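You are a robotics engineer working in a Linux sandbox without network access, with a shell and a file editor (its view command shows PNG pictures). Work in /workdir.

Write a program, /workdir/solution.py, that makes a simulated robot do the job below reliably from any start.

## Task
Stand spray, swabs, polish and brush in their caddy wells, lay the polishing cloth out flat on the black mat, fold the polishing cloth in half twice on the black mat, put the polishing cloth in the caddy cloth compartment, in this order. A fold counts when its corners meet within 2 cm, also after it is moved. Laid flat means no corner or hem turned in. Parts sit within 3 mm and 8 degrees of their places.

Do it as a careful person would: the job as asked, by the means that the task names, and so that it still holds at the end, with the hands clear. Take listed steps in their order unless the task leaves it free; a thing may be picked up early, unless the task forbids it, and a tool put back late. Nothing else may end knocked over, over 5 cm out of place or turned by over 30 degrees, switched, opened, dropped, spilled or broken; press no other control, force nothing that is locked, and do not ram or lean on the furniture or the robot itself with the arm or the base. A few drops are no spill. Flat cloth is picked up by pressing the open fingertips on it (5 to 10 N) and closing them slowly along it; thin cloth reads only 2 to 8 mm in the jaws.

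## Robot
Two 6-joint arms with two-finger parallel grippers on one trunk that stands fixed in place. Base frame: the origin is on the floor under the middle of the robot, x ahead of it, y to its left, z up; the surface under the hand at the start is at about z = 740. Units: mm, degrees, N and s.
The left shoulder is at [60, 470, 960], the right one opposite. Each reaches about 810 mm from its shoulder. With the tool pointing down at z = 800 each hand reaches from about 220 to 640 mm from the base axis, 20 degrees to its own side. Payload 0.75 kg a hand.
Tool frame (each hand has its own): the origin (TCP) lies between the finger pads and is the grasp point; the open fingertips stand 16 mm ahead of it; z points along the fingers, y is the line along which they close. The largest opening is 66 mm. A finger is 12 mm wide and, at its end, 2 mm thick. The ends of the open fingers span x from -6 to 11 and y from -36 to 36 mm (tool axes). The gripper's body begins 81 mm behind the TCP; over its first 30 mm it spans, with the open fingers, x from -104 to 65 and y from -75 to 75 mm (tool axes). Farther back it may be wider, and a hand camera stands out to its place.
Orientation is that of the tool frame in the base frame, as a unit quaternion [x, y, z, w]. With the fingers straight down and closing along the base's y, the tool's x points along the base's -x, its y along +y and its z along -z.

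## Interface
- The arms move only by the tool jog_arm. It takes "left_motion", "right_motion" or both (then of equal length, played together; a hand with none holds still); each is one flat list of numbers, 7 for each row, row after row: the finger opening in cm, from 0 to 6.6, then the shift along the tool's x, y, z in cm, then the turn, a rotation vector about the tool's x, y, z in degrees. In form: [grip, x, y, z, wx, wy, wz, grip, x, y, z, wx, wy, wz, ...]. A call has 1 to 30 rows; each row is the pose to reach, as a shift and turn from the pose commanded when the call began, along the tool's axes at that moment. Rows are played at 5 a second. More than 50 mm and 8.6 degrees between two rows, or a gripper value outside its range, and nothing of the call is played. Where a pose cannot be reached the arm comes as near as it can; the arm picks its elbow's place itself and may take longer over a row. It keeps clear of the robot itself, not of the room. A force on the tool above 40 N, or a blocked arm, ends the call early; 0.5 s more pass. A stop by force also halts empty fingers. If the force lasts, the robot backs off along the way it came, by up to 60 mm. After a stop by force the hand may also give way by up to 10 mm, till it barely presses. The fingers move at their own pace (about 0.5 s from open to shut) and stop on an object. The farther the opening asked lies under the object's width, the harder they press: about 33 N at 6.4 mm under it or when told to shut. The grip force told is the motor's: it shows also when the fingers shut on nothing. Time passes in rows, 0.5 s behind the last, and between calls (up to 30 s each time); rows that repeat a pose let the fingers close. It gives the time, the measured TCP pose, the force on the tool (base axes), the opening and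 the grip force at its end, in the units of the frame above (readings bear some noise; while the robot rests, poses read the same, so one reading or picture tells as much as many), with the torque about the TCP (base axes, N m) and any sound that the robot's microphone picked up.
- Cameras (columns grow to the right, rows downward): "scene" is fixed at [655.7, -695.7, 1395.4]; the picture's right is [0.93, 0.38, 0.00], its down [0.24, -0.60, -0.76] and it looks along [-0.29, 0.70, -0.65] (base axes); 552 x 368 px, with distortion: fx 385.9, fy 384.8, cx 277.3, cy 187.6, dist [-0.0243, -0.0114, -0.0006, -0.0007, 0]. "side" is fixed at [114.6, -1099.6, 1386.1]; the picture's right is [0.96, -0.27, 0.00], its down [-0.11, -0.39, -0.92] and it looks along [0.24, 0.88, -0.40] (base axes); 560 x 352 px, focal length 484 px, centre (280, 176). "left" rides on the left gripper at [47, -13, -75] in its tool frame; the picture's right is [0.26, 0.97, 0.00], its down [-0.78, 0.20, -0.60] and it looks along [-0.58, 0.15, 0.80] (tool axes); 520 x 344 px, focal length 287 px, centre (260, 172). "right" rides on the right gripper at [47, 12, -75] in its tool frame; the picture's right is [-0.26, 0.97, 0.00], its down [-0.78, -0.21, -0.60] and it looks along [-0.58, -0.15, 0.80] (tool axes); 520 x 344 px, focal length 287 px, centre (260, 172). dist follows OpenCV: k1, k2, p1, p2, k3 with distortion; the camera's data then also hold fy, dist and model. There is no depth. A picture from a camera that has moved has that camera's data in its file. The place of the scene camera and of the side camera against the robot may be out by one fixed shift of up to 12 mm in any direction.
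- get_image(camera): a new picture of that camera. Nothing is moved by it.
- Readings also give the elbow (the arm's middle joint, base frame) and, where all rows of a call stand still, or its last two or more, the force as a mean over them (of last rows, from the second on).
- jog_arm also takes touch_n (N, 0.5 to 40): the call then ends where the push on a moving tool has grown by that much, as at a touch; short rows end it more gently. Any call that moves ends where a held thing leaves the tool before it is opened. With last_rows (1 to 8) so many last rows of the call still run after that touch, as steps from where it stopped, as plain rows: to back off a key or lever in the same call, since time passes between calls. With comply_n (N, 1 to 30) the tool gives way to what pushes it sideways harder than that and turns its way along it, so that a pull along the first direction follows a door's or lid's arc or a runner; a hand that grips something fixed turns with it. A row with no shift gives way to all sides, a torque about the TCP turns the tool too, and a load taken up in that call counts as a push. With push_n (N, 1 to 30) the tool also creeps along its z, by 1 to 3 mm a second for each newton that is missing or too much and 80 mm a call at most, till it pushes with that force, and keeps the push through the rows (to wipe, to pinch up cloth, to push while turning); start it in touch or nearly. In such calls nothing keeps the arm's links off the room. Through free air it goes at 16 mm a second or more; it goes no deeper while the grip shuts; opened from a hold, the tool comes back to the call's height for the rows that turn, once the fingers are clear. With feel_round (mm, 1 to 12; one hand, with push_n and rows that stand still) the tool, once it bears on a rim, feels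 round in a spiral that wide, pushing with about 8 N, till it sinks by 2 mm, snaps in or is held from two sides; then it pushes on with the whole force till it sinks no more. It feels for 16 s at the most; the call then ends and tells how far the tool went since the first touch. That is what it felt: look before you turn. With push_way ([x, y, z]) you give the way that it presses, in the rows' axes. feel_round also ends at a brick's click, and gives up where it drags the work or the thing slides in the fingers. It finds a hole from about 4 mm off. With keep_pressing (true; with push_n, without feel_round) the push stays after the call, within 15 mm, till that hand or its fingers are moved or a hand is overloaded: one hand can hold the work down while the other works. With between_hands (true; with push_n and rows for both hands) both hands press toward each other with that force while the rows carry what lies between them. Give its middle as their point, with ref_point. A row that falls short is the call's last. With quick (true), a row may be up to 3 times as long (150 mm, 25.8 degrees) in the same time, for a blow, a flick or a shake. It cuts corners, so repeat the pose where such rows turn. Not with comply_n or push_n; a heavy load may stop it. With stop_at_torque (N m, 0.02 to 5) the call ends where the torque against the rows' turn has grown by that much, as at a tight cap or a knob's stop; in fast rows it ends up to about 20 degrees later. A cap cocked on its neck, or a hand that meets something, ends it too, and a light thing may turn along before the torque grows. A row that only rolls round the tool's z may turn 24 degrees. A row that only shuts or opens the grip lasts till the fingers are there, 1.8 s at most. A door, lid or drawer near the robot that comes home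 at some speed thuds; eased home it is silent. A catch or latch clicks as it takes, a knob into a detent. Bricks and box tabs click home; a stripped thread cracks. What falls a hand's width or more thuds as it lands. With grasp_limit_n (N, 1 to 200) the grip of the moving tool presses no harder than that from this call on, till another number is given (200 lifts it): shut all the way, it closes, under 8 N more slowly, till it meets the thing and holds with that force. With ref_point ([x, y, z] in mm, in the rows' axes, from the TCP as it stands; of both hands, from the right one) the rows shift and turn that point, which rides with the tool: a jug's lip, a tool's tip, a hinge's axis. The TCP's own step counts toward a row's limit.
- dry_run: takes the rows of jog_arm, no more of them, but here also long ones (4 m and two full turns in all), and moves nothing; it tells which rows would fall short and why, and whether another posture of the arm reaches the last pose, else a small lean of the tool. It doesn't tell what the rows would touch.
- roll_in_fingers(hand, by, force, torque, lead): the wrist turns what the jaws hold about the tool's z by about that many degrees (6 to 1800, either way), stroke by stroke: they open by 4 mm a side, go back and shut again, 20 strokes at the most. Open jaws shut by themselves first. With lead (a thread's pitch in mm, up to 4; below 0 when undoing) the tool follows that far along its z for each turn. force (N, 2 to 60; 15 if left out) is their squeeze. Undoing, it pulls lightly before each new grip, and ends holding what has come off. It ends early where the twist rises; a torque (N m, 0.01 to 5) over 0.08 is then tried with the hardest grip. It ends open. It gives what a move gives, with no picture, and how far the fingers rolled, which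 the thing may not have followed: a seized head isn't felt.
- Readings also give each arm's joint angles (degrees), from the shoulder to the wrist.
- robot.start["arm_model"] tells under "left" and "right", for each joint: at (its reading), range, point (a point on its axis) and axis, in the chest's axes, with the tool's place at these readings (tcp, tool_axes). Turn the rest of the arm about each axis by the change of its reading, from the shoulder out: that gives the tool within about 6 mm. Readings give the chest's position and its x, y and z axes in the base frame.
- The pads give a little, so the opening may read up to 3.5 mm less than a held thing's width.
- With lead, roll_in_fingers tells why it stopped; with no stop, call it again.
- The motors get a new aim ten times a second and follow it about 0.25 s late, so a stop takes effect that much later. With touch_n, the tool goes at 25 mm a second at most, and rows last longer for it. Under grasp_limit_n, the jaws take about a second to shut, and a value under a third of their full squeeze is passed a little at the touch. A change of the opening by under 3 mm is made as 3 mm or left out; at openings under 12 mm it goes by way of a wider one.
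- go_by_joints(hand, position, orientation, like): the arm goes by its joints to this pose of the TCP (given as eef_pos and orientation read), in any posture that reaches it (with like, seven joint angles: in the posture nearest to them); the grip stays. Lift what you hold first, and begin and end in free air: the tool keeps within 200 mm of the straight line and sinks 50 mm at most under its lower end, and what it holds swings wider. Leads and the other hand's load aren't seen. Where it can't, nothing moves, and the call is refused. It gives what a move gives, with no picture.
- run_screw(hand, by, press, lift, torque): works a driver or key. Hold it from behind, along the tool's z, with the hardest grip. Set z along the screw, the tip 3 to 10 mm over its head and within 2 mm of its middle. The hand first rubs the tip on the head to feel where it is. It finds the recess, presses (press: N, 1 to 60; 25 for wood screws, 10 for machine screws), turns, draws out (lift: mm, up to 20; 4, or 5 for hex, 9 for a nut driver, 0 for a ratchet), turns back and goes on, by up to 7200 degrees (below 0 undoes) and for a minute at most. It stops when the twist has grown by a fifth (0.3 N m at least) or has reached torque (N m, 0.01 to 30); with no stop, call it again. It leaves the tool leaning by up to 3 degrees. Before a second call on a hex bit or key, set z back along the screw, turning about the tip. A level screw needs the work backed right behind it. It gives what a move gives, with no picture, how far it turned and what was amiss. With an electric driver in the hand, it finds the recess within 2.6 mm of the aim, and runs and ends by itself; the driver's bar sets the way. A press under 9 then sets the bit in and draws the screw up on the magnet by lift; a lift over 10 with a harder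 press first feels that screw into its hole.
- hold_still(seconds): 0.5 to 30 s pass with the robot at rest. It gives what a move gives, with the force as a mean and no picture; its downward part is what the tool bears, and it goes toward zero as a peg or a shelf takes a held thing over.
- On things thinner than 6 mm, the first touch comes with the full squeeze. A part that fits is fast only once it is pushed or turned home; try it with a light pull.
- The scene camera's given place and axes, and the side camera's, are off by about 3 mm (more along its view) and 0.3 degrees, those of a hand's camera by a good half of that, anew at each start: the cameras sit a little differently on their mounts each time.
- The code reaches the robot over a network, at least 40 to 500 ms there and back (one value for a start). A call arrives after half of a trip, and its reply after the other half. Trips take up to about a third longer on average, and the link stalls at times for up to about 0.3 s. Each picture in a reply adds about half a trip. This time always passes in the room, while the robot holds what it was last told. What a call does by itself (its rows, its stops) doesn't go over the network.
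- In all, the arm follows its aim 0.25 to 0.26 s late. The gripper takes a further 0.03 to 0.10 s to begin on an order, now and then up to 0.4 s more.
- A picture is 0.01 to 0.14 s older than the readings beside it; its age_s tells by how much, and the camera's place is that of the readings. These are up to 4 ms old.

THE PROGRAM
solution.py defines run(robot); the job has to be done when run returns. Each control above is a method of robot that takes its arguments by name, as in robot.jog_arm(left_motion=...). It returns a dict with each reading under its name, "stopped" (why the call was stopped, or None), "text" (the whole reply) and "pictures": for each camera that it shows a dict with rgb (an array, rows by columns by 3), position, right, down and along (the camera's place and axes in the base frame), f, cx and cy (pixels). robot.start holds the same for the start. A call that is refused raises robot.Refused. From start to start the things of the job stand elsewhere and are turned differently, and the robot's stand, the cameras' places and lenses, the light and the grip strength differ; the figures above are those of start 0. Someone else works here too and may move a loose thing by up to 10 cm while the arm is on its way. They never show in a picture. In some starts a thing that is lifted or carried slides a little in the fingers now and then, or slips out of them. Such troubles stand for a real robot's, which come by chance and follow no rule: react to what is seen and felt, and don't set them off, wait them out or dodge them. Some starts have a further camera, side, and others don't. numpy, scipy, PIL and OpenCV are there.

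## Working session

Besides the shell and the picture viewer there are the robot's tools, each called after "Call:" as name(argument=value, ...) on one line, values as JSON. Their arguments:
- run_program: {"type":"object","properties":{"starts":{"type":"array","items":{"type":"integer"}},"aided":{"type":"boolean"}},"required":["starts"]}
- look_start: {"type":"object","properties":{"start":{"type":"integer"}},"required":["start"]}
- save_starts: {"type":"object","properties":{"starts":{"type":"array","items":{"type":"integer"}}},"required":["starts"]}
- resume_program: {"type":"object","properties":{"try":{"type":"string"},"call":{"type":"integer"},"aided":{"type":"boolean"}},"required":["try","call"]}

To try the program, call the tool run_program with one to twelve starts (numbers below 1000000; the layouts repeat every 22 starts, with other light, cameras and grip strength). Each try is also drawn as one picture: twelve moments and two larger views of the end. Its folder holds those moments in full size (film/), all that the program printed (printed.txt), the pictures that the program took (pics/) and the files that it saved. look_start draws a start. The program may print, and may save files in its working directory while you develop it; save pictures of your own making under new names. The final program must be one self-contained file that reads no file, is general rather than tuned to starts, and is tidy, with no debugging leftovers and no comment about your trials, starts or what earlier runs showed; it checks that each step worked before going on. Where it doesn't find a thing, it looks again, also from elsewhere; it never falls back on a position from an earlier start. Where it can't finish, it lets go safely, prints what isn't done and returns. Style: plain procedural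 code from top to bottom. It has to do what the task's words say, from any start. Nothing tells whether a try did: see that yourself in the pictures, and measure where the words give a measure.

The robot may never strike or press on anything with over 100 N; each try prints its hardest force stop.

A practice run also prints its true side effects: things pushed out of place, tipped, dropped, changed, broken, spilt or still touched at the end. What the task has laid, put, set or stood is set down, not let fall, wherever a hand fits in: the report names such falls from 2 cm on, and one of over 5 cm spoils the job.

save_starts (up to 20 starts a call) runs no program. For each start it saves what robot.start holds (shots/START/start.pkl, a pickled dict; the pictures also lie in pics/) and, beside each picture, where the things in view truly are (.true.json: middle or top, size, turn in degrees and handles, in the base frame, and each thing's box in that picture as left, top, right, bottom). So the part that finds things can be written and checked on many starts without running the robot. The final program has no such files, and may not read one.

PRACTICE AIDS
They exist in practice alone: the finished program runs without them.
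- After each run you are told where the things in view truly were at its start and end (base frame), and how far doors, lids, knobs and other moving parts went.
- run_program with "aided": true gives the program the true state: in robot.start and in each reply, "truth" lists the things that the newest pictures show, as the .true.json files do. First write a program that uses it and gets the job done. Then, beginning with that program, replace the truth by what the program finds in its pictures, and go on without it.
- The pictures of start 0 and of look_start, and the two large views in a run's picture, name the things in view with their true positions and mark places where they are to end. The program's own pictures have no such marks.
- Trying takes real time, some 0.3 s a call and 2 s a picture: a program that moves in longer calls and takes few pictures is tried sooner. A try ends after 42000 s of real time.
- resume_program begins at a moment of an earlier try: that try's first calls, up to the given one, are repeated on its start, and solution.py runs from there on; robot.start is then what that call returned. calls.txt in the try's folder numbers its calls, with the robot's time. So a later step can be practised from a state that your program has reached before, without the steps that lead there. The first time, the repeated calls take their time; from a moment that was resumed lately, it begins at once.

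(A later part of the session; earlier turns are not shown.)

```bash
cd /workdir && cat src/c_see.py dev/tail.py dev/build.sh dev/m.sh dev/sum.py; cat runs/039_start112/dbg.txt | cut -c1-220 | head -50
```

```text
# ---------------------------------------------------------------- seeing the cloth

SIDE = 298.0
CELL = 1.5


def cloth_colour(view):
    """How much each pixel looks like the light blue cloth, also where it has a pale sheen or is overexposed."""
    r, g, b = np.moveaxis(view.rgb / view.light[..., None], -1, 0)
    blue = np.maximum(ramp(b - r, 0.12, 0.42), ramp(b - r, 0.1, 0.2) * ramp(view.light, 150, 190))
    glare = ramp(view.raw[..., 2] * 1.0, 235, 250) * ramp(view.raw[..., 1] * 1.0 - view.raw[..., 0], 10, 25)
    return np.maximum(blue * ramp(b - g, -0.05, 0.05) * ramp(g - r, 0.03, 0.13), glare)


def cloth_layers(views, xy, z):
    """For each view, how cloth-coloured these points look; nan where it does not see them."""
    layers = []
    for view in views:
        pixels = project(view, at(xy, z))
        layers.append(np.where(sample(view.free, pixels) > 0.99, sample(cloth_colour(view), pixels), np.nan))
    return np.array(layers)


def map_cloth(views, z=TABLE + 2):
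    """The anticlockwise outline, in steps of 1 mm, of what all views show as cloth at this height, or None."""
    grid = table_grid(frame("mat")[:2] + [20, 60], (380, 440), CELL)
    shown = (np.nan_to_num(np.fmin.reduce(cloth_layers(views, grid, z))) > 0.5).astype(np.uint8)
    for operation, size in ((cv2.MORPH_OPEN, 3), (cv2.MORPH_CLOSE, 5)):
        shown = cv2.morphologyEx(shown, operation, np.ones((size, size), np.uint8))
    contours = cv2.findContours(shown, cv2.RETR_EXTERNAL, cv2.CHAIN_APPROX_NONE)[0]
    contour = max(contours, key=cv2.contourArea, default=None)
    if contour is None or cv2.contourArea(contour) * CELL ** 2 < 3000:
        return None
    edge = gaussian_filter1d(grid[contour[:, 0, 1], contour[:, 0, 0]], 1.2, axis=0, mode="wrap")
    if cv2.contourArea(edge.astype(np.float32), True) < 0:
        edge = edge[::-1]
    length = np.r_[0, np.cumsum(norm(np.diff(edge, axis=0)))]
    edge = np.stack([np.interp(np.arange(length[-1]), length, column) for column in edge.T], -1)
    inward = unit(np.roll(edge, -2, 0) - np.roll(edge, 2, 0))[:, ::-1] * [-1, 1]
    edge -= CELL / 2 * inward
    moments = cv2.moments(edge.astype(np.float32))
    unseen = np.isnan(cloth_layers(views, edge - 5 * inward, z)).all(0)
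    return SimpleNamespace(views=views, edge=edge, inward=inward, unseen=edge[unseen], share=moments["m00"] / SIDE ** 2,
                           middle=np.array([moments["m10"], moments["m01"]]) / moments["m00"])


def see_cloth():
    """Maps the cloth with both hands' cameras, and looks again where its outline leaves their sight."""
    cloth = map_cloth([snap("scene")])
    guess, spread, views = cloth.middle if cloth else frame("mat")[:2], 70.0, []
    for _ in range(3):
        for hand in HANDS:
            across = direction(heading(guess - SHOULDER[hand][:2]) + np.pi / 2)
            for shift in (-spread, spread):
                views.append(calibrate(snap_at(hand, at(guess + shift * across, TABLE), 400, row=0.05)))
            park(hand)
        cloth = map_cloth(views)
        if cloth and len(cloth.unseen) < 8:
            break
        guess, spread = (cloth.unseen.mean(0), spread) if cloth else (frame("mat")[:2], 2 * spread)
    return cloth


def sight_shift(view, cloth, point, radius):
    """How far the outline round a point lies from where it was mapped; None if it is no longer there."""
    near = norm(cloth.edge - point) < radius
    lines = cloth.edge[near, None] + cloth.inward[near, None] * np.arange(-11.75, 12, 0.5)[:, None]
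    profiles = cloth_layers([view], lines, TABLE + 2)[0]
    seen = np.isfinite(profiles).all(1)
    found = seen & (profiles[:, :3].mean(1) < 0.3) & (profiles[:, -3:].mean(1) > 0.7)
    dbg("sight_shift", view.name, near.sum(), seen.sum(), found.sum())
    if found.sum() < 0.3 * seen.sum():
        return None
    normals, depths = cloth.inward[near][found], 12 - 0.5 * (profiles[found] > 0.5).sum(1)
    return np.linalg.solve(normals.T @ normals + 8 * np.eye(2), normals.T @ depths)


def fit_line(points):
    """A point on the line through these points, and its direction from the first to the last."""
    middle = points.mean(0)
    along = np.linalg.svd(points - middle, full_matrices=False)[2][0]
    return middle, along * np.sign(along @ (points[-1] - points[0]))


def crossing(first, second):
    (a, u), (b, v) = first, second
    return a + u * np.linalg.lstsq(np.c_[u, -v], b - a, rcond=None)[0][0]


def fit_box(cloth, way):
    """The outline as a four-sided figure, seen along about the heading way.

    Gives the least rectangle's yaw, depth and width; the corners (near right, far right, far left, near left),
    the outline's tips next to them, how far these fall short and the distance from each tip to the next;
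    and the depth of the outline's deepest hollow.
    """
    middle, _, angle = cv2.minAreaRect(cloth.edge.astype(np.float32))
    yaw = way + wrap(4 * (np.radians(angle) - way)) / 4
    local = to_frame(np.r_[middle, yaw], cloth.edge)
    half = np.abs(local).max(0)
    nearest = np.c_[half + local, half - local].argmin(1)
    lines = []
    for side in range(4):
        points = cloth.edge[nearest == side]
        kept = points if len(points) > 20 else cloth.edge
        for _ in range(4):
            a, u = fit_line(kept)
            off = np.abs((kept - a) @ [u[1], -u[0]])
            kept = kept[off <= np.percentile(off, 88)]
        lines.append((a, u))
    corners = np.array([crossing(lines[side], lines[(side + 1) % 4]) for side in range(4)])
    tips = cloth.edge[(cloth.edge @ direction(yaw + np.radians([-135, -45, 45, 135]))).argmax(0)]
    hull = cv2.convexHull(cloth.edge.astype(np.float32))
    return SimpleNamespace(yaw=yaw, depth=2 * half[0], width=2 * half[1], corners=corners, tips=tips,
                           dents=norm(cloth.edge[:, None] - corners).min(0), sides=norm(np.roll(tips, -1, 0) - tips),
                           hollow=max(cv2.pointPolygonTest(hull, tuple(point), True) for point in cloth.edge[::3]))


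def find_corners(cloth):
    """The points of the outline, each with how much it looks like one of the cloth's own corners lying flat."""
    edge, count = cloth.edge, len(cloth.edge)
    ahead, behind = unit(np.roll(edge, -18, 0) - edge), unit(edge - np.roll(edge, 18, 0))
    bend = np.arctan2(behind[:, 0] * ahead[:, 1] - behind[:, 1] * ahead[:, 0], (ahead * behind).sum(1))
    disc = table_grid((0, 0), (12, 12), 1.0).reshape(-1, 2)
    disc = disc[norm(disc) < 12]
    corners = []
    for i in np.flatnonzero((bend > 0.45) & (bend == maximum_filter1d(bend, 31, mode="wrap"))):
        lines = [fit_line(edge[(i + sign * np.arange(5, 26)) % count]) for sign in (1, -1)]
        point = crossing(*lines) if norm(crossing(*lines) - edge[i]) < 10 else edge[i]
        angle, bisector = np.arccos(np.clip(lines[0][1] @ lines[1][1], -1, 1)), unit(lines[0][1] + lines[1][1])
        inside = unit(disc) @ bisector > np.cos(angle / 2)
        wrong = np.abs(cloth_layers(cloth.views, point + disc, TABLE + 2) - inside).mean(1)
        wrong = wrong[np.isfinite(wrong)].mean() if np.isfinite(wrong).any() else 0.2
        quality = 1 / (1 + ((angle - np.pi / 2) / 0.35) ** 2) / (1 + (wrong / 0.1) ** 3)
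        corners.append(SimpleNamespace(index=i, point=point, bisector=heading(bisector), quality=quality))
    return corners

# ================= development harness
import pickle as _pickle, traceback as _tb, time as _time
np.set_printoptions(precision=1, suppress=True, linewidth=220)
_LOG = []; _OUT = []
def dbg(*a):
    s = f"[{len(_LOG)} t{S.reading['time_s']:.0f}] " + " ".join(f"{x:.2f}" if isinstance(x, (float, np.floating)) else str(x) for x in a)
    _OUT.append(s)
    if getattr(S, 'echo', False): print(s)
def truth(name):
    for t in getattr(S, 'truth', []):
        if t['name'].startswith(name): return t
def tcloth():
    t = truth('polishing')
    return (np.array(t['own_corners']).astype(int).tolist(), t['lies_open'], t['top_z']) if t else None
TRUE = {'spray': 'spray', 'swabs': 'swab', 'polish': 'polish b', 'brush': 'lens'}
def checkpoint(name, **extra):
    dbg('CHECKPOINT', name); _pickle.dump(({k: v for k, v in vars(S).items() if k not in ('robot', 'views')}, extra), open(f'cp_{name}.pkl', 'wb'))
def restore(robot, path):
    st, extra = _pickle.load(open('/workdir/runs/' + path, 'rb')); vars(S).update(st); S.robot = robot; return extra
class _Proxy:
    def __init__(self, robot):
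        self._r = robot; self.start = robot.start; self.Refused = robot.Refused
        S.truth = robot.start.get('truth', [])
    def __getattr__(self, name):
        def call(**kw):
            r = getattr(self._r, name)(**kw)
            if 'truth' in r: S.truth = r['truth']
            slim = dict(r); slim['pictures'] = {k: {a: b for a, b in p.items() if a != 'rgb'} for k, p in r.get('pictures', {}).items()}
            if name != 'dry_run':
                _LOG.append((name, kw, slim))
                extra = [l for l in r.get('text', '').split('\n') if l and not l.startswith(('left_', 'right_', 'chest', 'time_s', 'taken', 'stops so far', 'stopped in', 'left joints', 'right joints'))]
                if extra or r.get('stopped'): dbg('   REPLY', r.get('stopped'), extra)
            return r
        return call
_run = run
def run(robot):
    t0 = _time.time()
    try: _run(_Proxy(robot))
    except Exception:
        _OUT.append(_tb.format_exc()); print(_tb.format_exc()[-60:])
    finally:
        _OUT.append(f'real {_time.time() - t0:.0f}')
        _pickle.dump((robot.start, _LOG, {k: v for k, v in vars(S).items() if k not in ('robot', 'views')}), open('log.pkl', 'wb')); open('dbg.txt', 'w').write('\n'.join(_OUT) + '\n')
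#!/bin/bash
# usage: build.sh files...   (dev build with harness)
cd /workdir; cat "$@" dev/tail.py > solution.py; python3 -m py_compile solution.py && date
cd /workdir; sh dev/b.sh $V >/dev/null; sed -i "s/^STARTS=/STARTS=[$(echo $@ | tr ' ' ,)]+/" solution.py; python dev/t_mock.py $@ 2>&1 | cut -c1-170 | head -${H:-40}; sh dev/b.sh $V
"""sum.py rundirs: one line per cloth step (env X = more line kinds)"""
import sys,re,os
for d in sorted(sys.argv[1:],key=lambda d:(d.split('_')[0],int(d.split('start')[-1].strip('/')))):
    L=open(d+'/dbg.txt').read().split('\n')
    v=[l[l.index('{'):].replace("'",'').replace(': ','=').replace(', ',',') for l in L if '] variant' in l]
    out=f"== {d[5:]} {v[0] if v else ''} {L[-2]} {L[-4][-60:] if 'Error' in L[-4] or 'Unfin' in L[-4] else ''}"; on=False
    for l in L:
        l=re.sub(r'np\.float64\(([-\d.]+)\)',r'\1',l)
        if '] SEE ' in l: on=True; out+='\n '+l[1:l.index(' ')]+' '+l[l.index('SEE')+4:l.index('|')+1]
        elif on and l.startswith('[') and '] ' in l:
            w=l[l.index(']')+2:].strip()
            if w.startswith('REPLY'):
                w='LOST'+re.search(r'\((\w)',w)[1] if 'held thing left' in w else 'OOR' if 'out of reach' in w else w[6:50]
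                if not out.endswith(w+';'): out+=' '+w+';'
            elif w.startswith('corners'): pass
            elif w.split()[0] in ('shut','thick','TRY')+tuple(os.environ.get('X','').split()) or (w.startswith('shifts') and 'None' in w):
                out+=' '+w.replace(', ',',').replace('  ',' ')[:110]+';'
            elif w.startswith('wiped'): out+=' '+w[:7]+';'
    print(out)
[0 t0] variant {'first': 35.0, 'count': 4, 'h': 12, 'lift': 8}
[22 t33] caddy [532.  222.   -0.1] 0.65 [531.0, 220.0, 753.0]
[36 t50] SEE - s0.35 201x269 S153,226,214,127 d94,2,34,3 h49 o0.34 D171,172,91,244,261,138 top44 | 7.40 [ 60.3 -51.2] ([[552, -34, 741], [571, -123, 742], [655, -274, 741], [438, -162, 741]], 0.34, 784.0)
[36 t50] CHECKPOINT 0
[36 t50] corners [(array([ 436.6, -163.9]), np.float64(0.76), 'c3:2'), (array([ 656.4, -279.4]), np.float64(0.56), 'c2:5'), (array([553.4, -31.7]), np.float64(0.37), 'c0:2'), (array([572. , -17.6]), np.float64(0.32), '')
[38 t54] sight_shift right 109 86 86
[38 t54] shifts {'right': array([ 0.6, -0.5])}
[47 t64] pressed {'right': (array([ 0.6,  1. , -3.7]), '')}
[48 t72] shut [2.6]
[58 t85] down D208,208,90,294,279,248 top39
[74 t108] SEE pull s0.61 268x295 S181,172,249,291 d15,6,12,25 h26 o0.60 D227,209,91,294,279,263 top38 | 16.71 [-38.1   7.4] ([[551, -33, 741], [560, -124, 742], [423, -282, 741], [325, -4, 741]], 0.6, 778.0)
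[74 t108] CHECKPOINT 1
[74 t108] corners [(array([324.,  -5.]), np.float64(0.98), 'c3:1'), (array([ 422.3, -286.5]), np.float64(0.89), 'c2:4'), (array([ 569.2, -173.1]), np.float64(0.11), ''), (array([ 573.8, -104. ]), np.float64(0.06), 'c1:24
[76 t112] sight_shift left 110 98 98
[77 t112] sight_shift right 111 108 108
[77 t112] shifts {'left': array([0.5, 0.2]), 'right': array([-0.1,  0.8])}
[89 t127] pressed {'left': (array([ 2.2, -3. , -5.1]), ''), 'right': (array([ 1.4,  1.9, -3.4]), '')}
[90 t135] shut [2.6, 2.7]
[97 t149] hang [2.4, 2.6] D242,241,283,285,383,362 top298 (-10,150,39)(10,-133,36)(-2,-151,276)(2,134,281)
[101 t158] lay [2.4, 2.6] D266,252,289,296,396,386 top34 (132,149,1)(127,-140,2)(-125,-153,10)(-134,144,8)
[108 t174] down D264,256,290,287,398,379 top17
[111 t180] hold 0 1.36 295 ['c3:1', 'c2:4']
[134 t212] SEE spread s0.95 295x302 S280,290,264,293 d13,6,3,12 h4 o0.94 D260,279,290,295,413,382 top16 | -5.62 [-46.6  11.4] ([[607, 29, 741], [571, -259, 742], [292, -239, 741], [347, 51, 741]], 0.94, 756.0)
[134 t212] CHECKPOINT 2
[134 t212] draw_flat 69.06 {'left': (array([-94. , 133.5]), array([ 67.1, -14.2])), 'right': (array([ -14. , -133.5]), array([ 68.5, -16.7]))}
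[136 t216] sight_shift left 119 0 0
[137 t216] sight_shift right 137 80 80
[137 t216] shifts {'left': array([0., 0.]), 'right': array([-2.3,  0.5])}
[147 t230] pressed {'left': (array([ 1.3, -0.6, -3.5]), 0.0), 'right': (array([ 0.5, -0. , -2.9]), 0.0)}
[173 t269] SEE draw s0.99 303x302 S289,288,285,294 d11,3,4,8 h3 o0.99 D285,287,288,294,417,400 top10 | -6.25 [8.4 3.3] ([[668, 10, 741], [632, -276, 742], [345, -254, 741], [384, 38, 742]], 0.99, 750.0)
[173 t269] CHECKPOINT 3
[173 t269] draw_flat 7.98 {'left': (array([-94. , 132.4]), array([6.6, 3.3])), 'right': (array([ -14. , -132.4]), array([ 9.7, -1.1]))}
[175 t273] sight_shift left 131 128 128
[176 t273] sight_shift right 133 74 74
[176 t273] shifts {'left': array([0.6, 0.1]), 'right': array([-2.1,  0.3])}
[186 t287] pressed {'left': (array([ 1.5, -0.9, -4. ]), 0.0), 'right': (array([ 3.7, -0.2, -3. ]), 0.0)}
[189 t292] ironed 1 D297,294,297,298,415,424 top6
[214 t329] SEE iron s0.97 304x301 S291,296,290,291 d4,2,1,2 h4 o0.96 D291,290,296,292,404,422 top6 | -7.51 [16.2  4.6] ([[671, 8, 741], [642, -287, 742], [355, -245, 741], [382, 46, 741]], 0.96, 746.0)
[214 t329] CHECKPOINT 4
[214 t329] line -1.00 [290.7 295.9 290.4 291. ]
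[214 t329] corners [(array([673.5,   5.8]), np.float64(0.7), 'c0:3'), (array([ 642.8, -293.5]), np.float64(0.58), 'c1:6'), (array([380.7,  44.8]), np.float64(0.28), 'c3:1'), (array([ 352.2, -246.8]), np.float64(0.21), 'c
[216 t332] sight_shift left 115 99 99
[217 t332] sight_shift right 112 74 74
[217 t332] shifts {'left': array([ 0.6, -0.7]), 'right': array([0.3, 0.2])}
[229 t346] pressed {'left': (array([-0.7,  1.3, -3.5]), ''), 'right': (array([-0.9, -0.1, -3.4]), '')}
[230 t356] shut [1.7, 2.0]
[237 t368] hang [1.5, 2.0] D250,247,291,285,379,382 top300 (5,-144,25)(-12,147,29)(2,141,276)(4,-145,275)
[241 t377] lay [1.5, 2.0] D245,241,298,276,372,380 top38 (121,-148,1)(122,150,1)(-119,137,15)(-124,-139,17)
[247 t384] hold 0 9 284 ['c3:2', 'c2:3']
[260 t402] SEE turn s0.87 268x302 S263,293,251,300 d4,1,2,1 h6 o0.85 D245,233,298,291,373,385 top24 | 3.08 [-30.5   9.5] ([[336, 33, 742], [347, -265, 741], [580, -250, 746], [581, 41, 742]], 0.85, 764.0)
```

```bash
cd /workdir && tail -n +51 runs/039_start112/dbg.txt | grep -v -e sight_shift -e CHECK -e pressed -e shifts | sed 's/np.float64//g; s/array//g' | cut -c1-260 | head -50
```

```text
[260 t402] corners [(([ 343.8, -270.2]), (0.85), 'c1:6'), (([334.6,  32.6]), (0.13), 'c0:1'), (([588.4,  38.6]), (0.02), 'c3:7')]
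[276 t428] shut [2.7, 2.7]
[283 t441] hang [2.6, 2.6] D245,246,298,294,384,384 top298 (13,-148,277)(6,151,274)(-3,145,28)(-15,-148,33)
[287 t449] lay [2.6, 2.6] D182,196,297,297,345,359 top38 (-95,-142,13)(-94,155,14)(102,142,1)(87,-155,1)
[293 t462] hold 0 0.21 280 ['c0:22', 'c1:6']
[306 t479] SEE turn s0.83 250x304 S246,297,243,298 d2,0,3,1 h4 o0.83 D197,194,293,297,354,353 top12 | -0.84 [-10.7  37.8] ([[591, 61, 752], [585, -232, 743], [391, -231, 741], [394, 66, 741]], 0.83, 752.0)
[306 t479] corners [(([ 363.2, -234.8]), (0.66), ''), (([613.6,  59.5]), (0.31), 'c0:22'), (([367.7,  65.8]), (0.15), '')]
[322 t504] shut [3.2, 2.0]
[329 t517] hang [2.6, 1.9] D204,197,290,294,354,354 top298 (2,-145,52)(-16,145,57)(8,147,253)(6,-147,256)
[333 t526] lay [2.6, 1.9] D154,148,295,289,326,331 top42 (74,-148,1)(77,147,1)(-71,145,9)(-80,-144,13)
[340 t540] hold 0 0.17 280 ['', '']
[353 t557] SEE turn s0.75 224x306 S215,298,216,299 d5,3,4,2 h3 o0.73 D143,137,295,289,318,328 top13 | 0.96 [-4.9 32.8] ([[407, 54, 741], [415, -241, 741], [552, -230, 743], [550, 59, 743]], 0.73, 753.0)
[353 t557] corners [(([381.7,  54.9]), (0.87), ''), (([ 387.2, -248.8]), (0.77), ''), (([600.7,  59.1]), (0.21), '')]
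[369 t584] shut [3.2, 4.2]
[376 t598] hang [2.6, 2.6] D197,197,288,293,353,350 top299 (0,139,271)(-13,-149,253)(-2,-141,56)(14,151,74)
[380 t606] lay [2.7, 2.6] D214,218,293,294,364,365 top35 (-107,147,1)(-109,-147,1)(109,-147,1)(107,147,6)
[387 t622] down D207,208,286,294,358,355 top24
[390 t628] hold 0 1.03 295 ['', '']
[403 t646] SEE spread s0.84 257x303 S245,297,251,297 d1,7,2,0 h9 o0.84 D225,223,295,294,373,368 top23 | -5.96 [-56.9  12.7] ([[350, 54, 741], [326, -241, 741], [549, -262, 741], [574, 31, 746]], 0.84, 763.0)
[403 t646] draw_flat 97.61 {'left': (([-94. , 136.8]), ([ 97.7, -14. ])), 'right': (([ -14. , -136.8]), ([ 96. , -10.9]))}
Traceback (most recent call last):
  File "solution.py", line 1892, in run
    try: _run(_Proxy(robot))
         ~~~~^^^^^^^^^^^^^^^
  File "solution.py", line 1853, in run
    fold_and_stow_cloth()
    ~~~~~~~~~~~~~~~~~~~^^
  File "solution.py", line 1789, in fold_and_stow_cloth
    raise Unfinished("the cloth is not folded and stowed")
<run_path>.Unfinished: the cloth is not folded and stowed

real 2645
```

```bash
cd /workdir && cat dev/near.py | head -30; X='half hang lay' python dev/sum.py runs/039_start{110,114,118,121,126,128}| grep -e == -e 'fold1' -e fold2 -e miss | cut -c1-700
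```

```text
"""near.py out cols crop scale cam rundir:marker ... : picture of that camera taken last before each marker line"""
import sys,re,cv2,numpy as np
sys.path.insert(0,'/workdir/dev'); from replay import *
out,cols,crop,scale,cam=sys.argv[1:6]; x0,y0,x1,y1=map(int,crop.split(',')); tiles=[]
for a in sys.argv[6:]:
    d,marker=a.split(':'); _,log,_=load(d)
    for m in list(re.finditer(r"\[(\d+) t\d+\] (%s)(.*)"%marker,open(d+"/dbg.txt").read()))[:int(__import__("os").environ.get("N",99))]:
        f=[r['pictures'][cam]['file'] for _,_,r in log[:int(m[1])] if cam in r['pictures']][-1]
        im=cv2.imread(f).astype(np.float32)[y0:y1,x0:x1]; b,g,r=np.moveaxis(im,-1,0); k=((b-r)>25)&(b>90); L=cv2.GaussianBlur(im.mean(2),(0,0),0.8)
        if k.sum()>100: e=np.clip(175+(L-np.median(L[k]))*2.5,30,255); im=np.where(k[...,None],np.stack([e,e*0.9,e*0.7],-1),im)
        im=cv2.resize(im.astype(np.uint8),None,fx=float(scale),fy=float(scale),interpolation=cv2.INTER_CUBIC if float(scale)>1 else cv2.INTER_AREA)
        cv2.putText(im,d.split('start')[-1]+' '+(m[2]+m[3])[:24],(4,14),0,0.45,(0,255,255),1); tiles.append(im)
cols=int(cols); tiles+=[tiles[0]*0]*(-len(tiles)%cols)
cv2.imwrite(out,np.vstack([np.hstack(tiles[i:i+cols]) for i in range(0,len(tiles),cols)]))
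== 039_start110 {first=35.0,count=3,h=12,lift=8} real 1912 
 297 fold1 s0.50 150x303 S141,297,142,300 d0,3,7,3 h2 o0.50 D4,4,293,298,296,296 top12 (4,147,1)(-1,-147,4)(-3,-149,1)(1,149,1) | TRY tip 38 [(39,-28),(84,0),(128,0)] D5,5,284,289,286,287 top37; TRY walk [4.0,3.2,3.6,5.3] D14,6,232,246,235,243 top38; half [3.9,5.3] D14,6,232,246,235,243 top38; hang [3.8,3.9] D19,17,37,31,28,46 top179 (-13,8,44)(23,-2,46)(11,-5,34)(-20,-2,29); lay [3.8,3.9] D18,8,16,5,22,9 top40 (-12,7,2)(1,-2,9)(7,-5,4)(5,-1,1);
 381 fold2 s0.27 162x157 S147,140,158,145 d6,7,11,4 h2 o0.27 D17,11,12,5,21,10 top24 (-10,7,2)(-2,0,9)(7,-6,4)(5,-1,1) |
== 039_start114 {first=60.0,count=4,h=12,lift=8} real 2223 
 299 fold1 s0.51 154x305 S145,298,144,298 d1,5,8,3 h4 o0.51 D4,4,296,297,294,299 top11 (3,147,1)(1,-149,3)(-3,-148,1)(0,150,1) | TRY tip 37 [(52,-28),(79,-12),(105,0),(132,0)] D5,4,274,277,273,278 top40; TRY walk [3.3,4.3,5.3,3.3,2.0] D46,94,226,239,199,253 top46;
 386 miss s0.48 158x294 S144,286,136,275 d3,4,17,1 h11 o0.48 D46,94,262,284,245,291 top31 |
== 039_start118 {first=60.0,count=3,h=9,lift=5} real 2569 
 298 fold1 s0.50 151x304 S141,299,144,296 d2,5,6,0 h4 o0.51 D3,3,298,298,296,299 top12 (6,148,1)(-3,-150,2)(-6,-148,1)(3,150,1) | TRY tip 36 [(63,-20),(96,0),(129,0)] D4,2,276,278,275,279 top39; TRY walk [4.1,4.4,3.3,3.0] D44,33,177,245,210,212 top42; half [4.1,3.0] D44,33,177,245,210,212 top42; hang [4.1,3.0] D50,28,60,23,38,38 top185 (1,23,73)(13,-24,37)(4,3,40)(-18,-2,33); lay [4.1,3.0] D49,26,69,4,48,23 top46 (-34,24,2)(16,-24,4)(10,2,4)(8,-2,3);
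 380 fold2 s0.28 168x172 S150,149,158,139 d3,1,22,9 h12 o0.28 D49,28,70,4,48,25 top26 (-34,25,2)(15,-26,4)(10,2,4)(8,-2,3) |
== 039_start121 {first=60.0,count=4,h=9,lift=5} real 2514 
 246 fold1 s0.50 154x305 S143,301,145,294 d2,5,6,2 h6 o0.51 D4,7,297,297,293,301 top11 (4,147,2)(0,-151,3)(-6,-147,1)(3,151,2) | TRY tip 39 [(39,-28),(69,-12),(98,0),(127,0)] D5,4,279,281,277,283 top39; TRY walk [3.9,4.3,4.3,2.5,1.9] D41,95,211,215,180,233 top46;
 333 miss s0.44 160x280 S139,255,133,270 d16,1,11,1 h16 o0.45 D41,95,246,255,220,270 top40 |
== 039_start126 {first=60.0,count=3,h=15,lift=12} real 2426 
 301 fold1 s0.50 152x304 S141,297,146,296 d1,9,4,2 h5 o0.51 D5,5,297,297,295,299 top12 (5,148,2)(-1,-150,1)(-6,-148,1)(1,150,2) | TRY tip 41 [(45,-28),(86,0),(127,0)] D5,4,267,270,266,271 top41; TRY walk [3.1,4.7,3.1,2.0] D44,121,223,230,192,244 top51;
 376 miss s0.43 154x273 S138,269,133,257 d5,5,16,1 h10 o0.44 D41,119,254,269,235,275 top40 |
== 039_start128 {first=35.0,count=4,h=15,lift=12} real 2074 
 301 fold1 s0.48 150x303 S129,293,144,290 d2,11,8,1 h5 o0.50 D3,11,291,298,300,289 top22 (8,148,3)(-4,-143,4)(-11,-151,1)(6,147,1) | TRY tip 41 [(45,-28),(70,-16),(95,0),(121,-4)] D3,10,285,290,293,283 top36; TRY walk [3.7,3.7,3.2,3.4,3.9] D2,9,239,243,244,238 top39; half [3.7,3.9] D2,9,239,243,244,238 top39; hang [3.6,3.7] D5,14,20,12,15,21 top177 (-8,3,31)(8,4,44)(6,-5,33)(-6,-2,29); lay [3.6,3.7] D10,12,9,2,12,12 top33 (-6,0,1)(-3,6,7)(5,-3,5)(3,-4,4);
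 397 fold2 s0.27 158x160 S140,156,148,145 d3,14,6,3 h3 o0.27 D9,11,9,1,9,12 top20 (-4,0,1)(-2,7,7)(3,-3,5)(3,-4,4) |
```

```bash
cd /workdir && X='half hang lay' python dev/sum.py runs/039_start{111,115,116,120,122}| grep -e == -e 'fold1' -e fold2 -e miss | cut -c1-520; python dev/near.py view/a.png 4 60,20,460,260 0.9 right 'runs/039_start128:air|step' 'runs/039_start114:air|step' 'runs/039_start110:air|step'
```

```text
== 039_start111 {first=60.0,count=3,h=12,lift=8} real 2079 
 301 fold1 s0.50 152x304 S143,298,144,295 d1,8,5,3 h5 o0.51 D5,5,297,297,294,300 top11 (4,147,2)(0,-150,3)(-4,-147,1)(0,150,1) | TRY tip 41 [(39,-28),(85,0),(130,0)] D5,4,280,283,280,284 top37; TRY walk [3.8,3.6,6.5,1.9] D5,12,235,249,247,237 top40;
 380 miss s0.48 160x291 S139,287,149,269 d6,9,6,2 h17 o0.48 D2,13,274,288,287,275 top26 |
== 039_start115 {first=60.0,count=4,h=15,lift=12} real 2612 
 333 fold1 s0.52 154x305 S146,299,148,300 d4,3,3,4 h2 o0.52 D7,5,296,298,294,300 top10 (5,147,5)(0,-150,4)(-5,-148,2)(0,151,2) | TRY tip 33 [(64,-28),(86,-16),(109,0),(131,0)] D5,5,277,278,274,281 top37; LOSTr; TRY walk [3.2,3.4,3.1,3.7,3.7] D6,5,214,220,216,219 top48; half [3.1,3.7] D6,5,214,220,216,219 top48; hang [3.1,3.6] D9,13,33,24,26,35 top184 (-14,5,46)(18,2,56)(10,-4,46)(-14,-2,40); lay [3.1,3.7] D12,7,11,4,13,9 top46 (-8,2,1)(-1,1,10)(4,-2,6)(4,-1,2);
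 436 fold2 s0.27 160x155 S150,146,156,144 d4,6,5,5 h1 o0.26 D11,7,12,4,13,9 top13 (-7,3,1)(0,1,11)(3,-3,6)(4,-1,2) |
== 039_start116 {first=35.0,count=3,h=9,lift=5} real 2096 
 302 fold1 s0.50 151x304 S140,300,143,297 d1,3,7,2 h5 o0.51 D5,5,297,298,294,301 top12 (4,147,2)(0,-150,3)(-4,-147,1)(0,151,1) | TRY tip 43 [(39,-24),(84,0),(128,0)] D6,6,289,292,286,295 top35; TRY walk [3.3,3.2,3.5,4.0] D12,15,224,245,235,234 top39; half [3.3,4.0] D12,15,224,245,235,234 top39; hang [3.1,3.9] D20,23,27,27,25,42 top185 (-10,5,48)(15,7,58)(11,-6,39)(-16,-6,32); lay [3.1,3.9] D20,19,8,1,21,18 top49 (-11,4,3)(-7,4,10)(9,-4,2)(8,-4,1);
 382 fold2 s0.27 165x154 S146,137,163,145 d5,8,11,3 h2 o0.27 D20,17,7,1,21,17 top26 (-10,7,3)(-5,4,9)(8,-6,2)(7,-5,1) |
== 039_start120 {first=35.0,count=4,h=9,lift=5} real 2620 
 377 fold1 s0.51 152x305 S138,298,148,300 d3,5,4,2 h2 o0.51 D4,8,295,298,299,294 top14 (8,149,4)(-3,-147,4)(-10,-150,1)(6,147,1) | TRY tip 39 [(39,-24),(69,-4),(98,0),(128,0)] D3,7,272,274,276,270 top42; TRY walk [2.7,2.0,3.1,3.5,0.0] D4,7,270,273,276,267 top42;
 462 miss s0.47 160x298 S143,294,151,263 d1,9,12,1 h28 o0.47 D3,7,289,294,294,289 top26 |
== 039_start122 {first=35.0,count=3,h=15,lift=12} real 2172 
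 299 fold1 s0.50 150x306 S141,301,145,300 d1,4,5,2 h3 o0.51 D4,11,298,297,295,300 top12 (4,148,3)(0,-150,11)(-4,-147,1)(0,150,1) | TRY tip 44 [(39,-24),(84,0),(128,0)] D4,11,282,283,280,284 top38; TRY walk [3.0,3.2,3.2,3.5] D3,12,233,241,239,235 top43; half [3.0,3.5] D3,12,233,241,239,235 top43; hang [2.8,3.2] D14,20,33,25,21,42 top178 (-11,5,35)(18,5,52)(9,-3,36)(-15,-7,29); lay [2.8,3.2] D10,14,14,6,9,17 top40 (-5,0,1)(-5,4,15)(4,1,4)(5,-5,3);
 389 fold2 s0.27 161x158 S151,139,157,143 d3,15,6,2 h2 o0.27 D10,13,13,5,9,16 top19 (-5,0,1)(-3,5,14)(4,0,4)(4,-5,3) |
```

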